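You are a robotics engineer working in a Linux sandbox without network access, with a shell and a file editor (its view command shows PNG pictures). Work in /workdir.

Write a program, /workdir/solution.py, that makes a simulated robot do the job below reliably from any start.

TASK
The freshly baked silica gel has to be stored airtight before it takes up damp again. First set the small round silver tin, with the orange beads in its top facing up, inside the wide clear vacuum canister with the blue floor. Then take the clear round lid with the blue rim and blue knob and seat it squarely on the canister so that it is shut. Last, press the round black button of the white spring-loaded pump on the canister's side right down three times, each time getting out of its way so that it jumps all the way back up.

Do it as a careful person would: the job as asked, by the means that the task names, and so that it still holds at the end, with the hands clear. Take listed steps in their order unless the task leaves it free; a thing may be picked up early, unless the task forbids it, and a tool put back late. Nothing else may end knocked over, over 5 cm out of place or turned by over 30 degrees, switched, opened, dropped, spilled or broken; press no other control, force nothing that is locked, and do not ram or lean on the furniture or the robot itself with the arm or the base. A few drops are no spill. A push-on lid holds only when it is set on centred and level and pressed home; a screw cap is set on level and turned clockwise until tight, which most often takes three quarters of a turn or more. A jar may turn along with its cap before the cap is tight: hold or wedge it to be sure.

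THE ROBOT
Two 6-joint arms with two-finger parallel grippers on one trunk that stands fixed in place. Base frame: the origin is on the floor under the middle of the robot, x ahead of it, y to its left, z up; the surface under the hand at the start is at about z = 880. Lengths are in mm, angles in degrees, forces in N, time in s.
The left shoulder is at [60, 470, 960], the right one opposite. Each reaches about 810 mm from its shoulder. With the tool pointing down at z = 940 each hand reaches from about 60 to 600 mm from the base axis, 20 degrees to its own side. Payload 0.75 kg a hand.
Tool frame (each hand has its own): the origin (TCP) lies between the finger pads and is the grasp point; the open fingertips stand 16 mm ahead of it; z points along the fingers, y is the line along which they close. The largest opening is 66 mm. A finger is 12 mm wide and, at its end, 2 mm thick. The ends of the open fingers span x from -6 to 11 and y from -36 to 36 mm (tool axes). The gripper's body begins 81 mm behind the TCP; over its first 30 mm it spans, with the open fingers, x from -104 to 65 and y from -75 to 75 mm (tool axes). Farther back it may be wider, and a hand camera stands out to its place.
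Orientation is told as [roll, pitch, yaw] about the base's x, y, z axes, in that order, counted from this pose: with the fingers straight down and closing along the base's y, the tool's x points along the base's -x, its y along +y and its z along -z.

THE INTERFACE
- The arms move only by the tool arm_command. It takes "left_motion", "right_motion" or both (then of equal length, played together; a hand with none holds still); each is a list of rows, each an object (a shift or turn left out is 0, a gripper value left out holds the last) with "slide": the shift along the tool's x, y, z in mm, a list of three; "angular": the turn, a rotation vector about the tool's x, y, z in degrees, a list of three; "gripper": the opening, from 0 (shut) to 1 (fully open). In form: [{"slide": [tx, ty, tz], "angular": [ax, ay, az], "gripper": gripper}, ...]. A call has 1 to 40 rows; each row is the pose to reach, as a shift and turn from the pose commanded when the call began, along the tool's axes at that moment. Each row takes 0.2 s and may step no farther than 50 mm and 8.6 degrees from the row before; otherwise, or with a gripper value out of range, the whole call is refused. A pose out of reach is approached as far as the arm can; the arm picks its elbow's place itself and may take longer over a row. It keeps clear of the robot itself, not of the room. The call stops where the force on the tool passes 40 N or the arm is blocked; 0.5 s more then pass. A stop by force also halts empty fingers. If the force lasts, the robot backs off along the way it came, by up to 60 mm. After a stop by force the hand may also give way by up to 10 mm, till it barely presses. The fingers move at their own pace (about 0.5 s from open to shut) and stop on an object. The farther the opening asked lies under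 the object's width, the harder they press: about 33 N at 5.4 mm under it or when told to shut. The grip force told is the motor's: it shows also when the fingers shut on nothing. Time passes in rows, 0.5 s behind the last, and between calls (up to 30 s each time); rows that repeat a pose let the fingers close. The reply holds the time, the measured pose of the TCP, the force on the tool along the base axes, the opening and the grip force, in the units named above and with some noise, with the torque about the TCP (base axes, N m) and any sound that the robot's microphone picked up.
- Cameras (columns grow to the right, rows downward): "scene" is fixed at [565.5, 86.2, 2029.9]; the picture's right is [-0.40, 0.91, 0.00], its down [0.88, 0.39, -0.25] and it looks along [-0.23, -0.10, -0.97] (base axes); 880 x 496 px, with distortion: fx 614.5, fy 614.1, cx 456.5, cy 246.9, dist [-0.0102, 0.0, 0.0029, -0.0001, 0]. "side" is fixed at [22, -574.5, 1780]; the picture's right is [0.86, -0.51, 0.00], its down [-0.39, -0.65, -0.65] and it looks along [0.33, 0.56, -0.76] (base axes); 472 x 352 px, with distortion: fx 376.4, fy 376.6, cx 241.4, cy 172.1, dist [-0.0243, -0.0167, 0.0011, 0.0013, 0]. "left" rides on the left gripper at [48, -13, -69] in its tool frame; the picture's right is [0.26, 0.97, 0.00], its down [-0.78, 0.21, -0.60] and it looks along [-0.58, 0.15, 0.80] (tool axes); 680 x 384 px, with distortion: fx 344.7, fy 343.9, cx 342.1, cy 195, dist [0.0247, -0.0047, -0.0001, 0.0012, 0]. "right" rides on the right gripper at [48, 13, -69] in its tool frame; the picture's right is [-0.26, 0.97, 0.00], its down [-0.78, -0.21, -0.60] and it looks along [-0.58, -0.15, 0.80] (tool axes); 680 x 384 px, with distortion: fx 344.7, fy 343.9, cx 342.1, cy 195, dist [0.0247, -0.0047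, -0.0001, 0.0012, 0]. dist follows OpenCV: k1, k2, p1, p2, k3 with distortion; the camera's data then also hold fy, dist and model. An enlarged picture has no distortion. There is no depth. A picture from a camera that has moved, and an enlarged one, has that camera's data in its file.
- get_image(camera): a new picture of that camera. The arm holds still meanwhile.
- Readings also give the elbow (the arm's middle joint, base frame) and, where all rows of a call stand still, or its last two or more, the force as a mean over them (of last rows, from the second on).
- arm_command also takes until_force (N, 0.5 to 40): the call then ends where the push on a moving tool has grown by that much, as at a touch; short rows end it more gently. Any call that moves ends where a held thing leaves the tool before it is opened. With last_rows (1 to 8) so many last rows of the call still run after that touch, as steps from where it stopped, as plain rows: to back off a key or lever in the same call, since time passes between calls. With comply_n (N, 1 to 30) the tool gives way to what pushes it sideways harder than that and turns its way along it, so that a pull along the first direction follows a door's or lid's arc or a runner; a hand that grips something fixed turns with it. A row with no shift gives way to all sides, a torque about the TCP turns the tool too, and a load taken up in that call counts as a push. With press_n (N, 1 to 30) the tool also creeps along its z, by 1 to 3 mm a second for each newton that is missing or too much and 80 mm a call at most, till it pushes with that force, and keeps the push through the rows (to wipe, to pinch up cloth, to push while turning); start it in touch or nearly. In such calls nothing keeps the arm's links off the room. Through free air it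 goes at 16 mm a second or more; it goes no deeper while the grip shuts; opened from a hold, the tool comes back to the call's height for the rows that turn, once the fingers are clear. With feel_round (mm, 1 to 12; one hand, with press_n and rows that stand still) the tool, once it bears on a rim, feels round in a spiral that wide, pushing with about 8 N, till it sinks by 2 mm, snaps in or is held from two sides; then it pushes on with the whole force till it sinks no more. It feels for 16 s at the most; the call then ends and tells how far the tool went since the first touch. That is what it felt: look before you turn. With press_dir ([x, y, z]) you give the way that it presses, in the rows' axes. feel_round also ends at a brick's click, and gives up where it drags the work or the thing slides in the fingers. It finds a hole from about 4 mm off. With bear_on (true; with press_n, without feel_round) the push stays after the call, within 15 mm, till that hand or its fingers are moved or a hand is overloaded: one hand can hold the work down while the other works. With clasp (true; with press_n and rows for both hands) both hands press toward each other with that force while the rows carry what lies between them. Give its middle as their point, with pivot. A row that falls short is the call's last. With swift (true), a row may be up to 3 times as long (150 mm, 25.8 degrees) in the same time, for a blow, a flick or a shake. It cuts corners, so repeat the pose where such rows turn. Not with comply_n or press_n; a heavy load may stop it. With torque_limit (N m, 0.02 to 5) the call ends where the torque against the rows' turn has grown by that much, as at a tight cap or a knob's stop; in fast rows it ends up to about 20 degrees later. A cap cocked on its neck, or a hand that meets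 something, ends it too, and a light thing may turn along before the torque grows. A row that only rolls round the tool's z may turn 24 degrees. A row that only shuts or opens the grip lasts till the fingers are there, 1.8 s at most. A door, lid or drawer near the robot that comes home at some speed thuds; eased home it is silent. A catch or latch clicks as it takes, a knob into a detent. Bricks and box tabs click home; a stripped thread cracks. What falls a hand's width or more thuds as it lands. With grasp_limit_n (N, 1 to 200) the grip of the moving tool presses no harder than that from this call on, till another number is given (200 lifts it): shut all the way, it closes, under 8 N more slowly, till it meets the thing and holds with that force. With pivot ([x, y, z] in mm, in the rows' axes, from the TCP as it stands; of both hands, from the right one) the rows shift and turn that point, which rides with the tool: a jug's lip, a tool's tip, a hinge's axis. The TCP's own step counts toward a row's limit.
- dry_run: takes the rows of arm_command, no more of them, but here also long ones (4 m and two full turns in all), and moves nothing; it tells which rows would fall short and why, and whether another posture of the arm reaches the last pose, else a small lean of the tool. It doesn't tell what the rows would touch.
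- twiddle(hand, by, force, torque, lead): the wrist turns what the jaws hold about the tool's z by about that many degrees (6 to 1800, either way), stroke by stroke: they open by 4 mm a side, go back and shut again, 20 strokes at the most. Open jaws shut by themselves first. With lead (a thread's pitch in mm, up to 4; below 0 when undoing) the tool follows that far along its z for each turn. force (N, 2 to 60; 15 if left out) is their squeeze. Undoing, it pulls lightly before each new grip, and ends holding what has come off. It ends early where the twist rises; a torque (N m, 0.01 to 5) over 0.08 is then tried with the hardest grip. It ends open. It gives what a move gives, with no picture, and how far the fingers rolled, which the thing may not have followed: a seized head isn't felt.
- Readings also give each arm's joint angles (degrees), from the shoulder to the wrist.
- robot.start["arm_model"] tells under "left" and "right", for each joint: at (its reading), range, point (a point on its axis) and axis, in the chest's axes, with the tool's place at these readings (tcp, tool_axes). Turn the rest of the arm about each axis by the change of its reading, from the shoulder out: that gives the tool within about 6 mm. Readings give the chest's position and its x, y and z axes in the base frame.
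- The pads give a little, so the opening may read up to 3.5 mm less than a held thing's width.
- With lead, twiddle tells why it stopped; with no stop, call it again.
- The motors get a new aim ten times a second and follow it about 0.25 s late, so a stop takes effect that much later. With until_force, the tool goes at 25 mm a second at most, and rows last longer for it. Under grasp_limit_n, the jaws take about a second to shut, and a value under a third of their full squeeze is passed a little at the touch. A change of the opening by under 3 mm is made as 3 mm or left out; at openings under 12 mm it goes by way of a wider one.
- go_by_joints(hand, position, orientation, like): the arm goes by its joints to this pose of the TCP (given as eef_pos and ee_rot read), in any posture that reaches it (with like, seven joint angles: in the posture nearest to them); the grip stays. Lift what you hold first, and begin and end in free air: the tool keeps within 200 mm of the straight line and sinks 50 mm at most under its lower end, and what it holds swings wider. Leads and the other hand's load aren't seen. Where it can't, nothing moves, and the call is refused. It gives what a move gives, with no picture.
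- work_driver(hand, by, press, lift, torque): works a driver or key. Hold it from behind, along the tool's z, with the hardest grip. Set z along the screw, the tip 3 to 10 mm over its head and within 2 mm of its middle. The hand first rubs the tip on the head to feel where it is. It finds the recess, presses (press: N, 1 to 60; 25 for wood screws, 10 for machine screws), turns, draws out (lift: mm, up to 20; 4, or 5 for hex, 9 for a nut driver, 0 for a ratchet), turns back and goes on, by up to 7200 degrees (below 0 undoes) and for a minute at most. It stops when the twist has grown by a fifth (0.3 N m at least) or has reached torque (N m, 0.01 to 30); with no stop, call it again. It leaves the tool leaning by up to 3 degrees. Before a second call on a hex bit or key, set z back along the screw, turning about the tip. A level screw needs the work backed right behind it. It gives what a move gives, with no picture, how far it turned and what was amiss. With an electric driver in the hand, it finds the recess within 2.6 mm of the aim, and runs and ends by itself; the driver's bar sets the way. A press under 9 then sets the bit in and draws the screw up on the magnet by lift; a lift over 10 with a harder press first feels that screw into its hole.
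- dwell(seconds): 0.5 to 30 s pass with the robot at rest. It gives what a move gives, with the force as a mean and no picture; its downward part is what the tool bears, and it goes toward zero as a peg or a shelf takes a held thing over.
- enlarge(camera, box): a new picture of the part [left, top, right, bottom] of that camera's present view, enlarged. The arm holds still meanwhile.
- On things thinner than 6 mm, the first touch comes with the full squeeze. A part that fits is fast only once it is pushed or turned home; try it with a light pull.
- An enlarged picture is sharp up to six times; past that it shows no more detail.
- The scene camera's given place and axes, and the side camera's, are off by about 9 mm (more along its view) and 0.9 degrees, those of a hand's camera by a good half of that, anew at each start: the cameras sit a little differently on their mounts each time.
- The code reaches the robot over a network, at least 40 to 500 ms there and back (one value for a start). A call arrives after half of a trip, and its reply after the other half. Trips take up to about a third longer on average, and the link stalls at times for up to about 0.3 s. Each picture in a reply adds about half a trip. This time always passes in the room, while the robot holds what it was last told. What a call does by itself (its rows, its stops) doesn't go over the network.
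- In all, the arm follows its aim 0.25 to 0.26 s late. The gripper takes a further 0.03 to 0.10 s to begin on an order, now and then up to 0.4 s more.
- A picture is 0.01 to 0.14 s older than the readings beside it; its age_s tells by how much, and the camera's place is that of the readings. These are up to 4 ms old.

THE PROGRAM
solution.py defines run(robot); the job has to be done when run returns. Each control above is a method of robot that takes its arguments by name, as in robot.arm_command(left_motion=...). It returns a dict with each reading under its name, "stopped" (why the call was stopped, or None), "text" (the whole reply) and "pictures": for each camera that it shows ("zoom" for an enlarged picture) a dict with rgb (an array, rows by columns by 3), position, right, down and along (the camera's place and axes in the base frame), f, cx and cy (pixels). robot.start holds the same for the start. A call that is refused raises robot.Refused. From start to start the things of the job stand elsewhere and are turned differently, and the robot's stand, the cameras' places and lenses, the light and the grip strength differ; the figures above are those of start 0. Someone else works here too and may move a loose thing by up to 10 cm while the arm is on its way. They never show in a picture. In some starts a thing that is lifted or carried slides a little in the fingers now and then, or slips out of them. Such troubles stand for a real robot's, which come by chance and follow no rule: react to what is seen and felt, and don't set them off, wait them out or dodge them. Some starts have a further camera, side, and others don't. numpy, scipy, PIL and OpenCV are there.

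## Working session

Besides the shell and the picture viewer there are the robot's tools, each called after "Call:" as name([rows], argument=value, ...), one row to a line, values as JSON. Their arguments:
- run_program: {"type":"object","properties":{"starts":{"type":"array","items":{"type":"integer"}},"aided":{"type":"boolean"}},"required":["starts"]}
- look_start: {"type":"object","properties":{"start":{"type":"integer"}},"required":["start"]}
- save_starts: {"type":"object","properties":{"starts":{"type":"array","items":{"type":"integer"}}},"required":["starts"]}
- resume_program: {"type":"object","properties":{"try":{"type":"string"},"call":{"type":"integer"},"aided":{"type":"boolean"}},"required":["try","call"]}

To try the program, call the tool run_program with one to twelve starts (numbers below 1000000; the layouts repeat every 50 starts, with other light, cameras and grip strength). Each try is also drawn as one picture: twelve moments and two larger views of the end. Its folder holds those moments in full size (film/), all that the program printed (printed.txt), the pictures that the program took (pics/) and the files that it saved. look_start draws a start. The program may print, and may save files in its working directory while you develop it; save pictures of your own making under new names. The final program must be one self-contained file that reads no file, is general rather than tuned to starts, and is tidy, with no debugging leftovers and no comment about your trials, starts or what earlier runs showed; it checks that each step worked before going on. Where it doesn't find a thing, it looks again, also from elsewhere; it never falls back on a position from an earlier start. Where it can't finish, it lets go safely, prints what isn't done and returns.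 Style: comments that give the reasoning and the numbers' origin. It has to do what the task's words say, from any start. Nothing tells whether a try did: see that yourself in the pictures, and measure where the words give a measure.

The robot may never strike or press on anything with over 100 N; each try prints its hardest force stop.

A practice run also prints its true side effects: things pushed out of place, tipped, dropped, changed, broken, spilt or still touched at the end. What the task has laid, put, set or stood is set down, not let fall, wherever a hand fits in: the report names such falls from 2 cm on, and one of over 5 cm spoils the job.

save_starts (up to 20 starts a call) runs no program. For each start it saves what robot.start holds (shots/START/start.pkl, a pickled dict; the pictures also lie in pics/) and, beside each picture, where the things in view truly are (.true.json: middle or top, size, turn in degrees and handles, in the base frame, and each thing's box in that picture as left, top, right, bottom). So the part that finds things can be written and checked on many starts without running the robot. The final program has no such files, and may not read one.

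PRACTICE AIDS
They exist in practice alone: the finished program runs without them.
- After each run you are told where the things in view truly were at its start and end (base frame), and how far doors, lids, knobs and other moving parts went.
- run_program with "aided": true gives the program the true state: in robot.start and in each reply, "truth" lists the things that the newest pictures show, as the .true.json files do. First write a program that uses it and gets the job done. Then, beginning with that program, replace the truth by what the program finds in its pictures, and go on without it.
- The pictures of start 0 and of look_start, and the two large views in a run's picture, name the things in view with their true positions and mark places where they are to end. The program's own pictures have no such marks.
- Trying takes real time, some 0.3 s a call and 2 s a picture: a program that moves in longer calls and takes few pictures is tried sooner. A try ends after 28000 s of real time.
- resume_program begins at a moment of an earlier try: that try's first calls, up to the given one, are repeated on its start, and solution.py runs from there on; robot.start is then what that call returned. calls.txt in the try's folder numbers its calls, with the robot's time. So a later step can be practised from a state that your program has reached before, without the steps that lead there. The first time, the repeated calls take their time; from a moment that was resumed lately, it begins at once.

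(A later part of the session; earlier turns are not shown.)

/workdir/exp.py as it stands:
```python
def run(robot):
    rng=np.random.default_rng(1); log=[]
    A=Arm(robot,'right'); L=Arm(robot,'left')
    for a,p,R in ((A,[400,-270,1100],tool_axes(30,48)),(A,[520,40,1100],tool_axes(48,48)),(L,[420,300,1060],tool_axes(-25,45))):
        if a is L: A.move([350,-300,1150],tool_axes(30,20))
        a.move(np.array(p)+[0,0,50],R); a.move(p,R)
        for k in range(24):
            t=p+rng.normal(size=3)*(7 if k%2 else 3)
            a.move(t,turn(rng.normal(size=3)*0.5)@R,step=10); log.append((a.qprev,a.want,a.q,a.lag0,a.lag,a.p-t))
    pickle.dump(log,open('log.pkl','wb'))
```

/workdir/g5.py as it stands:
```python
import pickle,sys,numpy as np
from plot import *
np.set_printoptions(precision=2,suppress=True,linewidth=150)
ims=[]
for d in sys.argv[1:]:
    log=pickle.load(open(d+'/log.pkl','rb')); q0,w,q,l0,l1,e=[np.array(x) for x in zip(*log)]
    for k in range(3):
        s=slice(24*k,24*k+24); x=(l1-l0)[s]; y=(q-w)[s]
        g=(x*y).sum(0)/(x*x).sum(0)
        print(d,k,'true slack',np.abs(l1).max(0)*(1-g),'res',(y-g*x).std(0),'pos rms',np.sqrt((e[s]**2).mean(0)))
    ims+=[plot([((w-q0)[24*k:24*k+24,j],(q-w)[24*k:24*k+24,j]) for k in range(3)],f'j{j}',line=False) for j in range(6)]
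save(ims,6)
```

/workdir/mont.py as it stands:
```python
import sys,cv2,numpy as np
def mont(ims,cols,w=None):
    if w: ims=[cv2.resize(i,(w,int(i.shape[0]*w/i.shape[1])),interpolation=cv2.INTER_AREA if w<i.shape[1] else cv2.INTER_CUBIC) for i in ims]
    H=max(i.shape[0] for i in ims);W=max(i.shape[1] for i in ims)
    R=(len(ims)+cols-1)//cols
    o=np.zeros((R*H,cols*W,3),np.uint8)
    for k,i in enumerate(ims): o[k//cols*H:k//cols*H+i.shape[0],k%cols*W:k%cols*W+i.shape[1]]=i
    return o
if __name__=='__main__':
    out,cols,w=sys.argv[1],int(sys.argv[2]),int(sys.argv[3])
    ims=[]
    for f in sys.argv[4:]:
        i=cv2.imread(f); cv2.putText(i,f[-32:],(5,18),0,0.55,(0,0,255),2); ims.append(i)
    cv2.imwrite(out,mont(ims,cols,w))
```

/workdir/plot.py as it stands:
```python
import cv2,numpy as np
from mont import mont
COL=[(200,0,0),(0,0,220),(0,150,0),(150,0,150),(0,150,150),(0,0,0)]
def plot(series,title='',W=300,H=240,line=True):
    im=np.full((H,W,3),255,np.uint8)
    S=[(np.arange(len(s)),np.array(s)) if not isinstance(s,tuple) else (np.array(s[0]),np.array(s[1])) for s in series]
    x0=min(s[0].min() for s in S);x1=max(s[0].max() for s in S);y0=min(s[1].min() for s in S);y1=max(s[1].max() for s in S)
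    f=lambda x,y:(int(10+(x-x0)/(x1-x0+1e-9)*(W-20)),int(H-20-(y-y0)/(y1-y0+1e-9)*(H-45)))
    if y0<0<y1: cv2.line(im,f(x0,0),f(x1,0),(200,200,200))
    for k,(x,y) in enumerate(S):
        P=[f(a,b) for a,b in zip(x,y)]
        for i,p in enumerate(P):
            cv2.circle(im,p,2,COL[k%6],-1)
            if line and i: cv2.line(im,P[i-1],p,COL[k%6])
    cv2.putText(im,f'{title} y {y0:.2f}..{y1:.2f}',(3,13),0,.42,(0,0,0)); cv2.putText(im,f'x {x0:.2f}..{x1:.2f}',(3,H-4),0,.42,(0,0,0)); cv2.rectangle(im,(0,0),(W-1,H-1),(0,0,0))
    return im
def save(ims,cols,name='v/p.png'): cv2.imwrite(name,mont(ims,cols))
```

View /workdir/v/p.png

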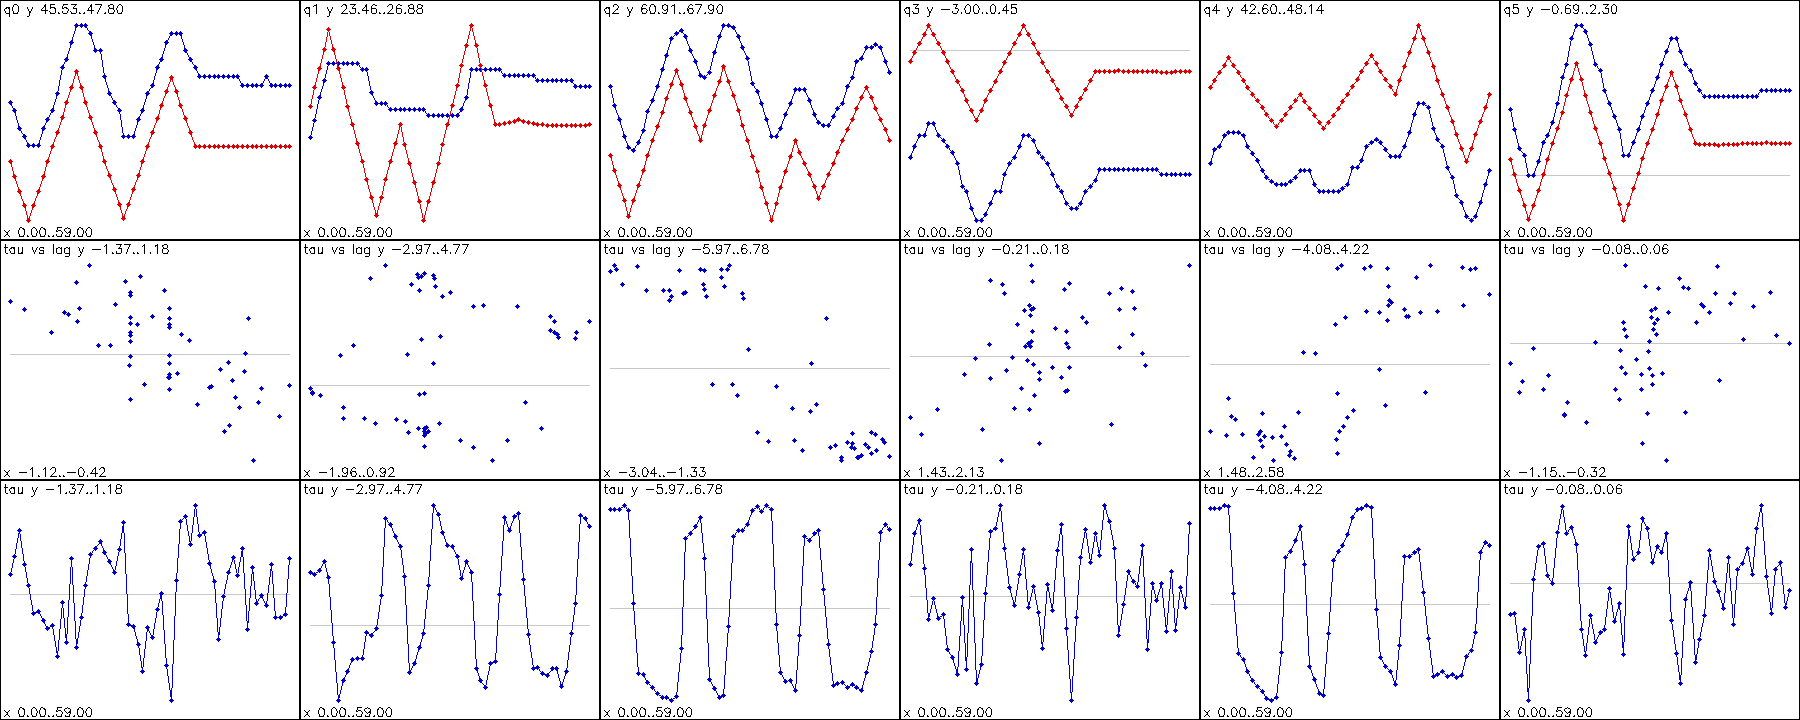

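```bash
cd /workdir; cat >> mot.py <<'E'
_f=open('log.txt','w')
def print(*a): _f.write(' '.join(map(str,a))+'\n'); _f.flush()
E
sed -i 's/\[400,-270,1100\]/[400,-300,960]/; s/\[520,40,1100\]/[520,40,1030]/; s/        if a is L: A.move/        if p[1]==40: A.move([400,-300,1120]); A.move([480,0,1100],R)\n        if a is L: A.move([480,0,1100]); A.move/' exp.py; cat mot.py exp.py > solution.py
```

```text
(no output)
```

Call:
run_program(starts=[0,1], aided=true)

```text
start 0: the program ran to its end; ended at 114 s after 82 calls; force stops 0; side effects: none; picture: runs/009_start0/film.png
truly, at the start (base frame, mm): silica gel tin middle [356.0, -266.0, 891.0], turned 155.0 degrees; vacuum canister inside top [490.0, 60.0, 886.0], turned 0.0 degrees; canister lid middle [450.0, 350.0, 898.0], turned 90.0 degrees; vacuum canister middle [490.0, 37.0, 922.0], turned 0.0 degrees; vacuum pump middle [440.0, -90.0, 1014.0], slid to -0.0 (shut 0.0, open 45.0); glue dauber middle [610.0, -480.0, 928.0], turned -90.0 degrees; filament spool middle [710.0, -499.0, 1169.0], turned -180.0 degrees; spiral vase middle [620.0, -350.0, 940.0], turned -43.0 degrees; star knob middle [618.0, 502.0, 897.0], turned 68.0 degrees; star knob middle [620.0, 441.0, 897.0], turned 36.0 degrees; star knob middle [619.0, 377.0, 897.0], turned 31.0 degrees; glue tin middle [610.0, -570.0, 885.0], turned 90.0 degrees; parts tray middle [650.0, 440.0, 889.0], turned -90.0 degrees; plate sponge middle [605.0, 670.0, 894.0]
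truly, at the end (base frame, mm): silica gel tin middle [356.0, -266.0, 891.0], turned 155.0 degrees; vacuum canister inside top [490.0, 60.0, 886.0], turned 0.0 degrees; canister lid middle [450.0, 350.0, 898.0], turned 90.0 degrees; vacuum canister middle [490.0, 37.0, 922.0], turned 0.0 degrees; vacuum pump middle [440.0, -90.0, 1014.0], slid to -0.0 (shut 0.0, open 45.0); belt pulley middle [610.0, 250.0, 889.0], turned -79.0 degrees; star knob middle [619.0, 377.0, 897.0], turned 31.0 degrees; star knob middle [620.0, 441.0, 897.0], turned 36.0 degrees; assembly bench drawer two middle [485.0, 284.0, 764.0], slid to 0.0 (shut 0.0, open 380.0); belt pulley middle [680.0, 285.0, 889.0], turned -147.0 degrees; belt pulley middle [685.0, 215.0, 889.0], turned 174.0 degrees; parts tray middle [650.0, 440.0, 889.0], turned -90.0 degrees; star knob middle [618.0, 502.0, 897.0], turned 68.0 degrees; star knob middle [679.0, 441.0, 897.0], turned 13.0 degrees; spiral vase middle [620.0, -350.0, 940.0], turned -43.0 degrees; star knob middle [681.0, 502.0, 897.0], turned -122.0 degrees
truly, parts that move: vacuum pump slides from 0 (shut) to 45 (open) mm: -0 at the start, -0 to -0 on the way, -0 at the end; air valve slides from 0 (shut) to 2 (open) mm: -0 at the start, -0 to -0 on the way, -0 at the end; assembly bench drawer three slides from 0 (shut) to 380 (open) mm: 0 at the start, 0 to 0 on the way, 0 at the end; assembly bench drawer two slides from 0 (shut) to 380 (open) mm: 0 at the start, 0 to 0 on the way, 0 at the end

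start 1: the program ran to its end; ended at 114 s after 82 calls; force stops 0; side effects: none; picture: runs/009_start1/film.png
truly, at the start (base frame, mm): silica gel tin middle [504.0, -288.0, 891.0], turned 51.0 degrees; vacuum canister inside top [490.0, 10.0, 886.0], turned 0.0 degrees; canister lid middle [450.0, 300.0, 898.0], turned 90.0 degrees; vacuum canister middle [490.0, -13.0, 922.0], turned 0.0 degrees; vacuum pump middle [440.0, -140.0, 1014.0], slid to -0.0 (shut 0.0, open 45.0); air valve middle [545.0, -140.0, 922.0], slid to -0.0 (shut 0.0, open 2.0); star knob middle [618.0, 452.0, 897.0], turned 68.0 degrees; star knob middle [620.0, 391.0, 897.0], turned 36.0 degrees; plate sponge middle [605.0, 620.0, 894.0]; star knob middle [619.0, 327.0, 897.0], turned 31.0 degrees
truly, at the end (base frame, mm): silica gel tin middle [504.0, -288.0, 891.0], turned 51.0 degrees; vacuum canister inside top [419.0, -60.0, 886.0], turned 1.0 degrees; canister lid middle [450.0, 300.0, 898.0], turned 90.0 degrees; vacuum canister middle [420.0, -83.0, 922.0], turned 1.0 degrees; vacuum pump middle [373.0, -211.0, 1014.0], slid to -0.0 (shut 0.0, open 45.0); star knob middle [619.0, 327.0, 897.0], turned 31.0 degrees; belt pulley middle [610.0, 200.0, 889.0], turned -79.0 degrees; star knob middle [620.0, 391.0, 897.0], turned 36.0 degrees; air valve middle [478.0, -209.0, 922.0], slid to -0.0 (shut 0.0, open 2.0); star knob middle [618.0, 452.0, 897.0], turned 68.0 degrees; parts tray middle [650.0, 390.0, 889.0], turned -90.0 degrees; belt pulley middle [680.0, 235.0, 889.0], turned -147.0 degrees; star knob middle [679.0, 391.0, 897.0], turned 13.0 degrees; belt pulley middle [685.0, 165.0, 889.0], turned 174.0 degrees; star knob middle [681.0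, 453.0, 897.0], turned -122.0 degrees; spiral vase middle [620.0, -400.0, 940.0], turned -43.0 degrees
truly, parts that move: vacuum pump slides from 0 (shut) to 45 (open) mm: -0 at the start, -0 to -0 on the way, -0 at the end; air valve slides from 0 (shut) to 2 (open) mm: -0 at the start, -0 to -0 on the way, -0 at the end; assembly bench drawer three slides from 0 (shut) to 380 (open) mm: 0 at the start, 0 to 0 on the way, 0 at the end; printer twenty-one power switch turns from -9 (shut) to 9 (open) degrees: 9 at the start, 9 to 9 on the way, 9 at the end
```

```bash
cd /workdir; python3 g5.py $(ls -d runs/* | tail -2)
```

```text
runs/009_start0 0 true slack [0.19 0.81 0.47 1.03 0.16 1.29] res [0.23 0.2  0.2  1.59 0.31 1.55] pos rms [1.64 0.94 2.3 ]
runs/009_start0 1 true slack [ 0.09  1.06  0.42 -0.03  0.26  0.08] res [0.09 0.34 0.54 0.34 0.32 0.39] pos rms [0.96 1.58 4.65]
runs/009_start0 2 true slack [0.19 0.81 0.48 0.21 0.19 0.33] res [0.21 0.18 0.18 0.56 0.18 0.53] pos rms [1.04 1.08 2.18]
runs/009_start1 0 true slack [0.15 0.81 0.44 0.35 0.23 0.47] res [0.18 0.18 0.18 2.8  0.33 2.94] pos rms [0.99 0.68 1.54]
runs/009_start1 1 true slack [0.14 1.16 0.33 0.14 0.19 0.14] res [0.1  0.34 0.53 0.31 0.42 0.21] pos rms [1.11 1.46 6.45]
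runs/009_start1 2 true slack [0.19 0.7  0.35 0.13 0.19 0.15] res [0.22 0.19 0.23 0.42 0.35 0.44] pos rms [1.69 1.11 2.01]
```

View /workdir/v/p.png

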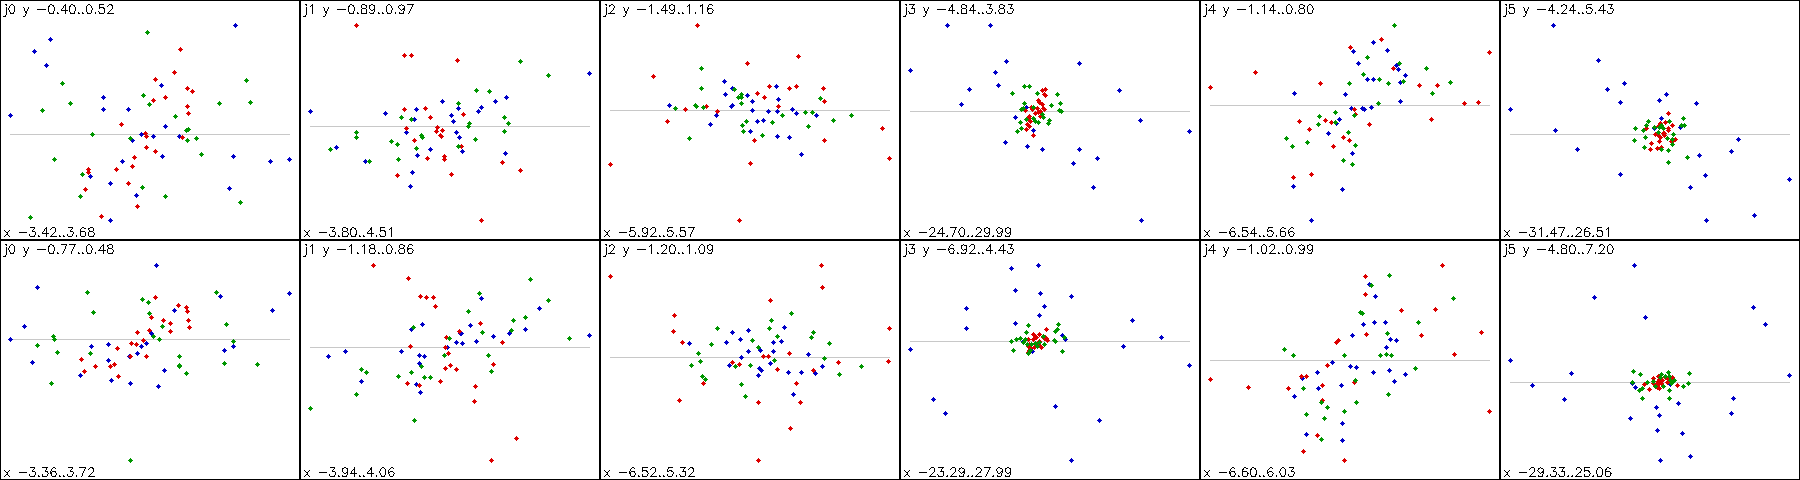

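```bash
cd /workdir; cat > vis.py <<'E'
import numpy as np, cv2, pickle
from scipy.spatial.transform import Rotation as Rot
def turn(v): return Rot.from_rotvec(v,degrees=True).as_matrix()
def rotvec(R): return Rot.from_matrix(R).as_rotvec(degrees=True)
def pose(p,R=None):
    T=np.eye(4); T[:3,3]=p
    if R is not None: T[:3,:3]=R
    return T
def apply(T,P): return P@T[:3,:3].T+T[:3,3]
inv=np.linalg.inv
class View:
    def __init__(s,pic):
        rgb=pic['rgb']; s.f=pic['f']; s.c=np.array([pic['cx'],pic['cy']])
        if 'dist' in pic:
            K=lambda fy: np.array([[s.f,0,s.c[0]],[0,fy,s.c[1]],[0,0,1]])
            m=cv2.initUndistortRectifyMap(K(pic['fy']),np.array(pic['dist'],float),None,K(s.f),rgb.shape[1::-1],cv2.CV_32FC1)
            rgb=cv2.remap(rgb,*m,cv2.INTER_CUBIC,borderMode=cv2.BORDER_REPLICATE)
        s.rgb=rgb; s.T=pose(pic['position'],Rot.from_matrix(np.array([pic['right'],pic['down'],pic['along']]).T).as_matrix())
        r,g,b=cv2.split(cv2.GaussianBlur(rgb.astype(np.float32),(0,0),0.7))
        s.maps={'blue':(b-r)/(b+r+60),'dark':-np.maximum(np.maximum(r,g),b)/255}
    def project(s,P):
        Q=apply(inv(s.T),P); return s.c+s.f*Q[...,:2]/np.maximum(Q[...,2:],1)
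    def ray(s,uv):
        d=np.r_[(np.array(uv)-s.c)/s.f,1]; return s.T[:3,:3]@d
def sample(m,uv):
    uv=uv.astype(np.float32); return cv2.remap(m,uv[...,0],uv[...,1],cv2.INTER_LINEAR,borderMode=cv2.BORDER_CONSTANT,borderValue=np.nan)
def search(m,uv,n,reach):
    t=np.arange(-reach-1.5,reach+1.6,0.5)
    v=sample(m,uv[:,None]+t[:,None]*n[:,None]); g=np.nan_to_num(v[:,:-4]-v[:,4:],nan=-9); t=t[2:-2]
    k=g[:,1:-1].argmax(1)+1; i=np.arange(len(uv)); a,b,c=g[i,k-1],g[i,k],g[i,k+1]
    ok=(b>=a)&(b>=c)&(a>-9)&(c>-9)
    return t[k]+0.25*(a-c)/np.minimum(a-2*b+c,-1e-6),np.where(ok,b,0)
def draw(v,pts,s=1,col=(0,0,255),im=None):
    if im is None: im=cv2.resize(v.rgb[...,::-1],None,fx=s,fy=s,interpolation=cv2.INTER_CUBIC)
    for u in pts:
        if np.abs(u).max()<5000: cv2.circle(im,(int((u[0]+.5)*s),int((u[1]+.5)*s)),1,col,-1)
    return im
E
cat > g6.py <<'E'
from vis import *
from mont import mont
from scipy.optimize import least_squares
np.set_printoptions(precision=2,suppress=True,linewidth=150)
DOWN=np.diag([-1.,1,-1])
def toolT(r,side): return pose(r[side+'_eef_pos'],Rot.from_euler('xyz',r[side+'_ee_rot'],degrees=True).as_matrix()@DOWN)
M={}
for side in ('left','right'):
    Ts=[]
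    for s in range(40):
        st=pickle.load(open(f'shots/{s}/start.pkl','rb')); Ts.append(inv(toolT(st,side))@View(st['pictures'][side]).T)
    Ts=np.array(Ts); M[side]=pose(Ts[:,:3,3].mean(0),Rot.from_matrix(Ts[:,:3,:3]).mean().as_matrix()); print(side,Ts[:,:3,3].std(0)); print(np.array2string(M[side],precision=4))
pickle.dump(M,open('mount.pkl','wb'))
out=pickle.load(open('runs/007_start0/out.pkl','rb'))
obs=[]
for k,(r,z) in enumerate(out):
    side=list(z['pictures'])[0]
    if r[side+'_width']>10: obs.append((View(z['pictures'][side]),side,r[side+'_width'],int(side=='left')))
n=2
for s in range(1,40):
    st=pickle.load(open(f'shots/{s}/start.pkl','rb'))
    for side in ('right','left'): obs.append((View(st['pictures'][side]),side,66,n)); n+=1
def lines(g,w):
    xa,ya,xb,yb,yi,xc,xd,yd=g; P=[];D=[]
    for sg in (1,-1):
        f=lambda x,y,z: np.array([x,sg*(w/2+y),z])
        for a,b,t in ((f(xb,yb,-14),f(xa,ya,16),np.linspace(.2,.95,16)),(f(xa,yi,16),f(xc,yi,16),np.linspace(.25,.8,8)),(f(xc,yi,16),f(xd,yd,-24),np.linspace(.05,.8,16))):
            P.append(a+t[:,None]*(b-a)); D.append(np.tile(sg*(b-a)/np.linalg.norm(b-a),(len(t),1)))
    return np.concatenate(P),np.concatenate(D)
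def proj(v,side,e,P):
    v.T=pose(M[side][:3,3]+e[:3],turn(e[3:])@M[side][:3,:3]); return v.project(P)
g=np.array([8,2,19,17,1,-4,-16,5.]); E=np.zeros((n,6))
for v,side,w,i in obs:
    if w<66: continue
    P,D=lines(g,w); best=[]
    m=cv2.GaussianBlur(v.maps['dark'],(0,0),2)
    for e in np.mgrid[-10:11:1.5,-10:11:1.5,-9:10:3].reshape(3,-1).T[::1]:
        v.T=pose(M[side][:3,3]+e,M[side][:3,:3]); u=v.project(P)
        if not best: t=v.project(P+D)-u; nn=np.stack([t[:,1],-t[:,0]],1); nn/=np.linalg.norm(nn,axis=1)[:,None]; nn*=-1
        q=sample(m,np.stack([u-4*nn,u+4*nn])); best.append((np.nansum(q[0]-q[1]),tuple(e)))
    E[i,:3]=max(best)[1]
for reach in (10,6,4,2,2):
    meas=[]
    for v,side,w,i in obs:
        P,D=lines(g,w); u=proj(v,side,E[i],P); t=proj(v,side,E[i],P+D)-u; nn=-np.stack([t[:,1],-t[:,0]],1); nn/=np.linalg.norm(nn,axis=1)[:,None]
        o,s=search(v.maps['dark'],u,nn,reach); meas.append((u+o[:,None]*nn,nn,s>0.08))
    def res(x):
        g=x[:8];E=x[8:].reshape(-1,6); R=[]
        for (v,side,w,i),(tg,nn,ok) in zip(obs,meas): R.append(((proj(v,side,E[i],lines(g,w)[0])-tg)*nn).sum(1)*ok/0.3)
        R=np.concatenate(R); R=R/(1+(R/3/reach)**2)**.4
        return np.r_[R,(E/[3,3,3,.4,.4,.4]).ravel()]
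    from scipy.sparse import lil_matrix
    S=lil_matrix((80*len(obs)+6*n,8+6*n)); S[:80*len(obs),:8]=1
    for k,o in enumerate(obs): S[80*k:80*k+80,8+6*o[3]:14+6*o[3]]=1
    for k in range(6*n): S[80*len(obs)+k,8+k]=1
    r=least_squares(res,np.r_[g,E.ravel()],jac_sparsity=S,x_scale='jac',max_nfev=30); g=r.x[:8];E=r.x[8:].reshape(-1,6)
    print(reach,g,np.median(np.abs(r.fun))*.3,E.mean(0),E.std(0),np.abs(E).max(0))
ims=[draw(v,proj(v,side,E[i],lines(g,w)[0])) for v,side,w,i in obs[:1]+obs[3:4]+obs[8:9]+obs[10:13]]
cv2.imwrite('v/a.png',mont(ims,3,600))
E
time python3 g6.py
```

```text
left [0.64 0.49 0.53]
[[  0.2561  -0.7758  -0.5767  47.7234]
 [  0.9666   0.2056   0.1528 -12.626 ]
 [  0.      -0.5966   0.8026 -68.8069]
 [  0.       0.       0.       1.    ]]
right [1.06 0.9  0.33]
[[ -0.2558  -0.7758  -0.5768  47.7029]
 [  0.9667  -0.2053  -0.1526  12.7282]
 [  0.      -0.5966   0.8025 -68.4511]
 [  0.       0.       0.       1.    ]]
10 [  8.57   2.49  14.24  14.6   -0.04  -1.52 -15.85   3.87] 0.14143540214635975 [ 0.14  0.42 -1.19 -0.1   0.27 -0.09] [3.99 3.05 5.21 0.44 0.53 0.64] [11.69 10.84 14.29  2.31  2.27  4.56]
6 [  7.78   2.2   13.95  14.73  -0.08  -1.99 -16.37   3.9 ] 0.0912956370901168 [ 0.07  0.55 -1.28 -0.07 -0.04 -0.04] [4.1  2.76 4.98 0.34 0.3  0.36] [12.18  8.7  11.07  1.79  0.82  1.15]
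4 [  7.69   2.21  13.87  14.78  -0.08  -2.07 -16.44   3.9 ] 0.07778495947605266 [ 0.02  0.58 -1.28 -0.06 -0.04 -0.03] [4.14 2.73 4.99 0.33 0.29 0.35] [12.27  8.67 11.    1.52  0.78  1.11]
2 [  7.69   2.21  13.86  14.85  -0.08  -2.06 -16.44   3.9 ] 0.07447482249511325 [ 0.02  0.59 -1.27 -0.05 -0.04 -0.03] [4.14 2.75 4.96 0.28 0.29 0.34] [12.26  8.71 10.94  0.87  0.71  1.16]
2 [  7.69   2.22  13.87  14.82  -0.08  -2.06 -16.44   3.9 ] 0.07357960750032691 [ 0.02  0.6  -1.27 -0.04 -0.04 -0.02] [4.14 2.76 4.96 0.28 0.29 0.34] [12.25  8.71 10.96  0.86  0.71  1.16]
real	0m18.488s
user	0m18.421s
sys	0m0.596s
```

View /workdir/v/a.png

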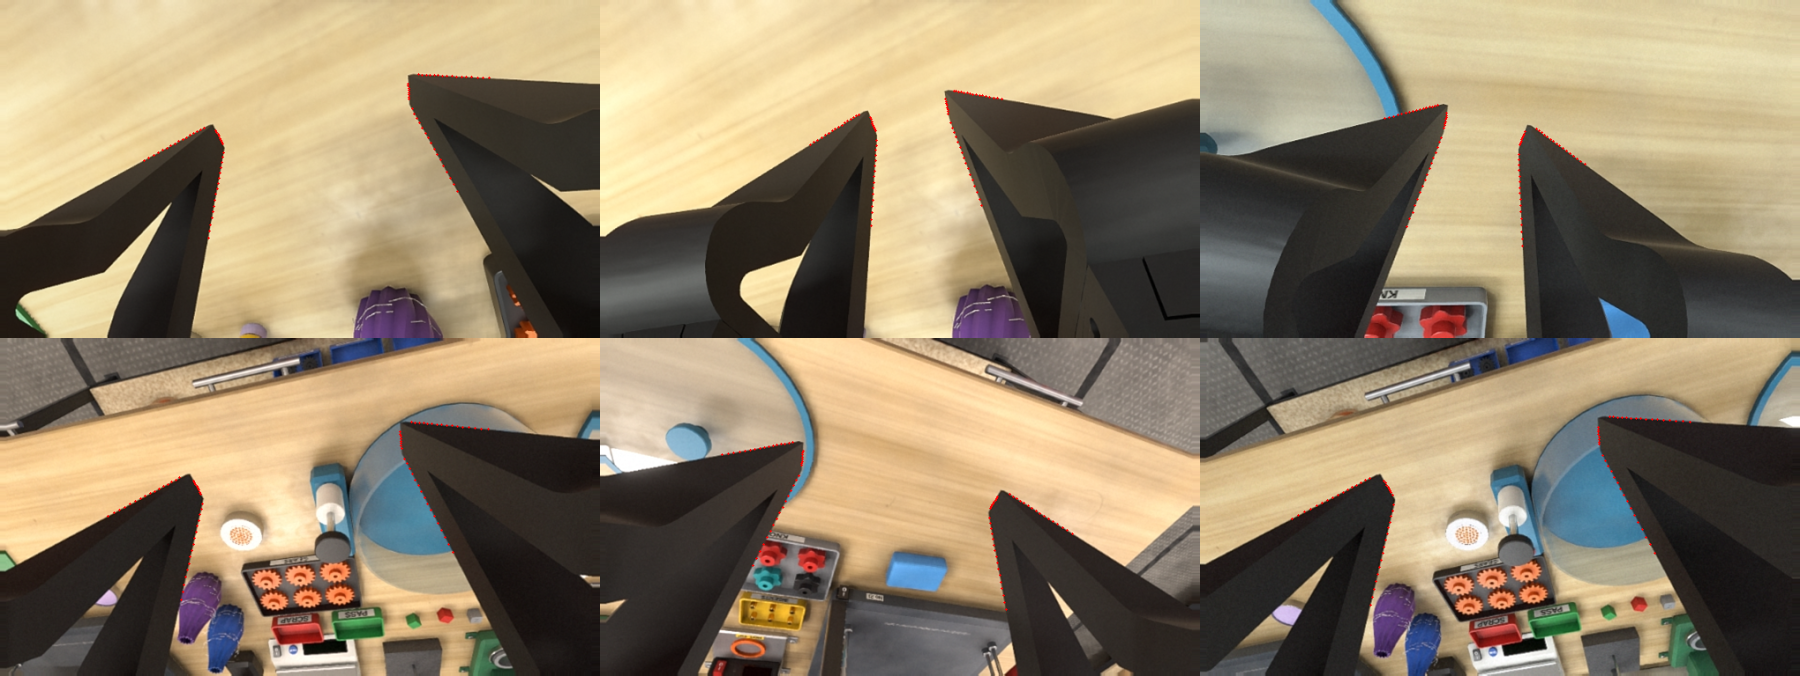

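```bash
cd /workdir; cat >> vis.py <<'E'
def drum(eye,r,z0,z1,n=72,at=(0,0)):
    a=np.arange(n)*2*np.pi/n; out=np.stack([np.cos(a),np.sin(a),0*a],1); P=r*out+[at[0],at[1],0]
    wall=((eye-P)*out).sum(1)>0; top=wall!=(eye[2]>z1); bot=wall!=(eye[2]<z0)
    if z0==z1: top=np.ones(n,bool); bot=~top
    t=np.cross([0,0,1],out)
    return np.concatenate([P[top]+[0,0,z1],P[bot]+[0,0,z0]]),np.concatenate([t[top],t[bot]]),np.array([at[0],at[1],(z0+z1)/2])
def normals(v,P,D,C):
    u=v.project(P); t=v.project(P+D)-u; n=np.stack([t[:,1],-t[:,0]],1); n/=np.linalg.norm(n,axis=1)[:,None]+1e-9
    return u,n*np.sign(((u-v.project(C))*n).sum(1))[:,None]
E
cat > g7.py <<'E'
from vis import *
from mont import mont
import json
from scipy.optimize import least_squares
np.set_printoptions(precision=2,suppress=True,linewidth=150)
def load(f):
    c=json.load(open(f[:-4]+'.json')); c['rgb']=cv2.imread(f)[...,::-1].copy(); return View(c)
V=[load(f) for f in ['runs/003_start0/pics/%03d_zoom.png'%k for k in range(1,9)]+['runs/006_start0/pics/'+f for f in('002_left.png','013_left.png','018_right.png','027_right.png')]]
cam=[0]*4+[1]*4+[2,3,4,5]
T0=[v.T.copy() for v in V]
names='ringh knobr knobz0 baser baseh rimr butr butz0 tinr tinz'.split()
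g=np.array([7,18,25,126,6,126,20,135,32.5,20.])
def parts(g,eye,g0=None):
    O=[((450,350),126,0,g[0],'blue',72),((450,350),g[1],g[2],37,'blue',24),((490,60),g[3],0,g[4],'blue',72),((490,60),g[5],85,85,'blue',72),((440,-90),g[6],g[7],147,'dark',24),((356,-266),g[8],g[9],g[9],'blue',36)]
    return O
E=np.zeros((6,6))
def setv(k,e):
    V[k].T=pose(T0[k][:3,3]+e[:3],turn(e[3:])@T0[k][:3,:3])
for reach in (26,16,10,6,4,2,2,2):
    meas=[]
    for k,v in enumerate(V):
        setv(k,E[cam[k]]); eye=v.T[:3,3]-[0,0,880]
        for j,(at,r,z0,z1,m,n) in enumerate(parts(g,eye)):
            if j==3 and reach>4: continue
            P,D,C=drum(eye,r,z0,z1,n,at); top=P[:,2]==z1; out=(P[:,:2]-at)/r
            u,nn=normals(v,P+[0,0,880],D,C+[0,0,880]); rr=reach*(2 if k in(0,4,7) else 1)
            o,s=search(v.maps[m],u,nn,rr); ok=s>(0.04 if j!=3 else .012)
            if m=='blue': ok&=(sample(v.maps['dark'],(u+(o[:,None]-3)*nn)[None])[0]<-.22)&(sample(v.maps['dark'],(u+(o[:,None]+4)*nn)[None])[0]<-.22)
            if ok.sum()>5: meas.append((k,j,out[ok],top[ok],(u+o[:,None]*nn)[ok],nn[ok]))
    def pts(g,j,out,top):
        at,r,z0,z1,m,n=parts(g,None)[j]; return np.c_[at+r*out,880+np.where(top,z1,z0)]
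    def res(x,raw=False):
        g_=x[:10] if reach<8 else g;E=x[10:].reshape(-1,6); R=[]
        for k in range(len(V)): setv(k,E[cam[k]])
        for k,j,out,top,tg,nn in meas: R.append(((V[k].project(pts(g_,j,out,top))-tg)*nn).sum(1))
        if raw: return R
        R=np.concatenate(R); R=R/(1+(R/(.25*reach))**2)**.45/.4
        return np.r_[R,(E/[8,8,8,2,2,2]).ravel(),(x[:10]-g)/10]
    r=least_squares(res,np.r_[g,E.ravel()],x_scale='jac',max_nfev=30); g=r.x[:10];E=r.x[10:].reshape(-1,6)
print(dict(zip(names,g.round(2).tolist()))); print(E)
R=res(r.x,True)
print([(k,j,len(x),round(float(np.median(x)),2),round(float(np.median(abs(x))),2)) for (k,j,*_),x in zip(meas,R)])
ims=[]
for k,v in enumerate(V):
    im=draw(v,[])
    for kk,j,out,top,tg,nn in meas:
        if kk==k: draw(v,v.project(pts(g,j,out,top)),im=im)
    ims.append(im)
cv2.imwrite('v/a.png',mont(ims,4,490))
E
time python3 g7.py
```

```text
{'ringh': 6.78, 'knobr': 19.2, 'knobz0': 26.64, 'baser': 125.58, 'baseh': 3.95, 'rimr': 125.27, 'butr': 18.73, 'butz0': 136.65, 'tinr': 32.68, 'tinz': 18.51}
[[ -2.93  -2.59   8.45  -0.38   0.05  -0.14]
 [ -6.25  -1.65 -21.99  -0.33  -0.26  -0.04]
 [ -1.88   4.42   2.36   2.11  -1.12   0.74]
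 [ -0.83   7.46  -4.75   0.89  -2.02   1.12]
 [  3.59  -0.94  10.99  -1.51   0.28  -0.64]
 [ -0.47   0.17  10.9   -1.2   -1.14  -0.84]]
[(0, 5, 34, -0.03, 0.28), (1, 0, 72, 0.25, 0.29), (1, 1, 21, 0.37, 0.39), (1, 2, 44, 0.08, 0.19), (1, 3, 33, -0.05, 0.25), (1, 4, 24, 0.08, 0.1), (2, 0, 72, 0.1, 0.26), (2, 1, 22, 0.37, 0.44), (2, 2, 59, 0.12, 0.24), (2, 3, 53, 0.18, 0.64), (2, 4, 24, 0.08, 0.1), (3, 0, 6, -0.02, 0.16), (3, 2, 59, -0.04, 0.35), (3, 3, 26, -0.78, 0.78), (3, 4, 24, 0.02, 0.1), (4, 5, 36, 0.05, 0.38), (5, 0, 58, -0.01, 0.26), (5, 1, 23, -0.24, 0.7), (5, 2, 11, 0.1, 0.54), (5, 3, 17, 0.07, 0.28), (6, 0, 22, -0.09, 0.12), (6, 2, 59, -0.06, 0.34), (6, 3, 62, -0.05, 0.21), (6, 4, 24, -0.13, 0.19), (7, 2, 12, -0.0, 0.35), (7, 3, 13, 0.01, 0.52), (7, 4, 24, -0.16, 0.77), (8, 0, 48, 0.01, 0.14), (8, 1, 21, -0.05, 0.12), (9, 0, 30, 0.13, 0.25), (9, 2, 60, -0.03, 0.22), (9, 3, 35, 0.13, 0.37), (10, 2, 10, -0.03, 1.2), (10, 5, 36, 0.0, 0.22), (11, 0, 19, 0.24, 0.25), (11, 2, 29, -0.05, 0.1), (11, 3, 28, 0.26, 0.57), (11, 4, 24, 0.09, 0.1), (11, 5, 6, 0.02, 0.1)]
real	0m8.779s
user	0m16.929s
sys	0m0.088s
```

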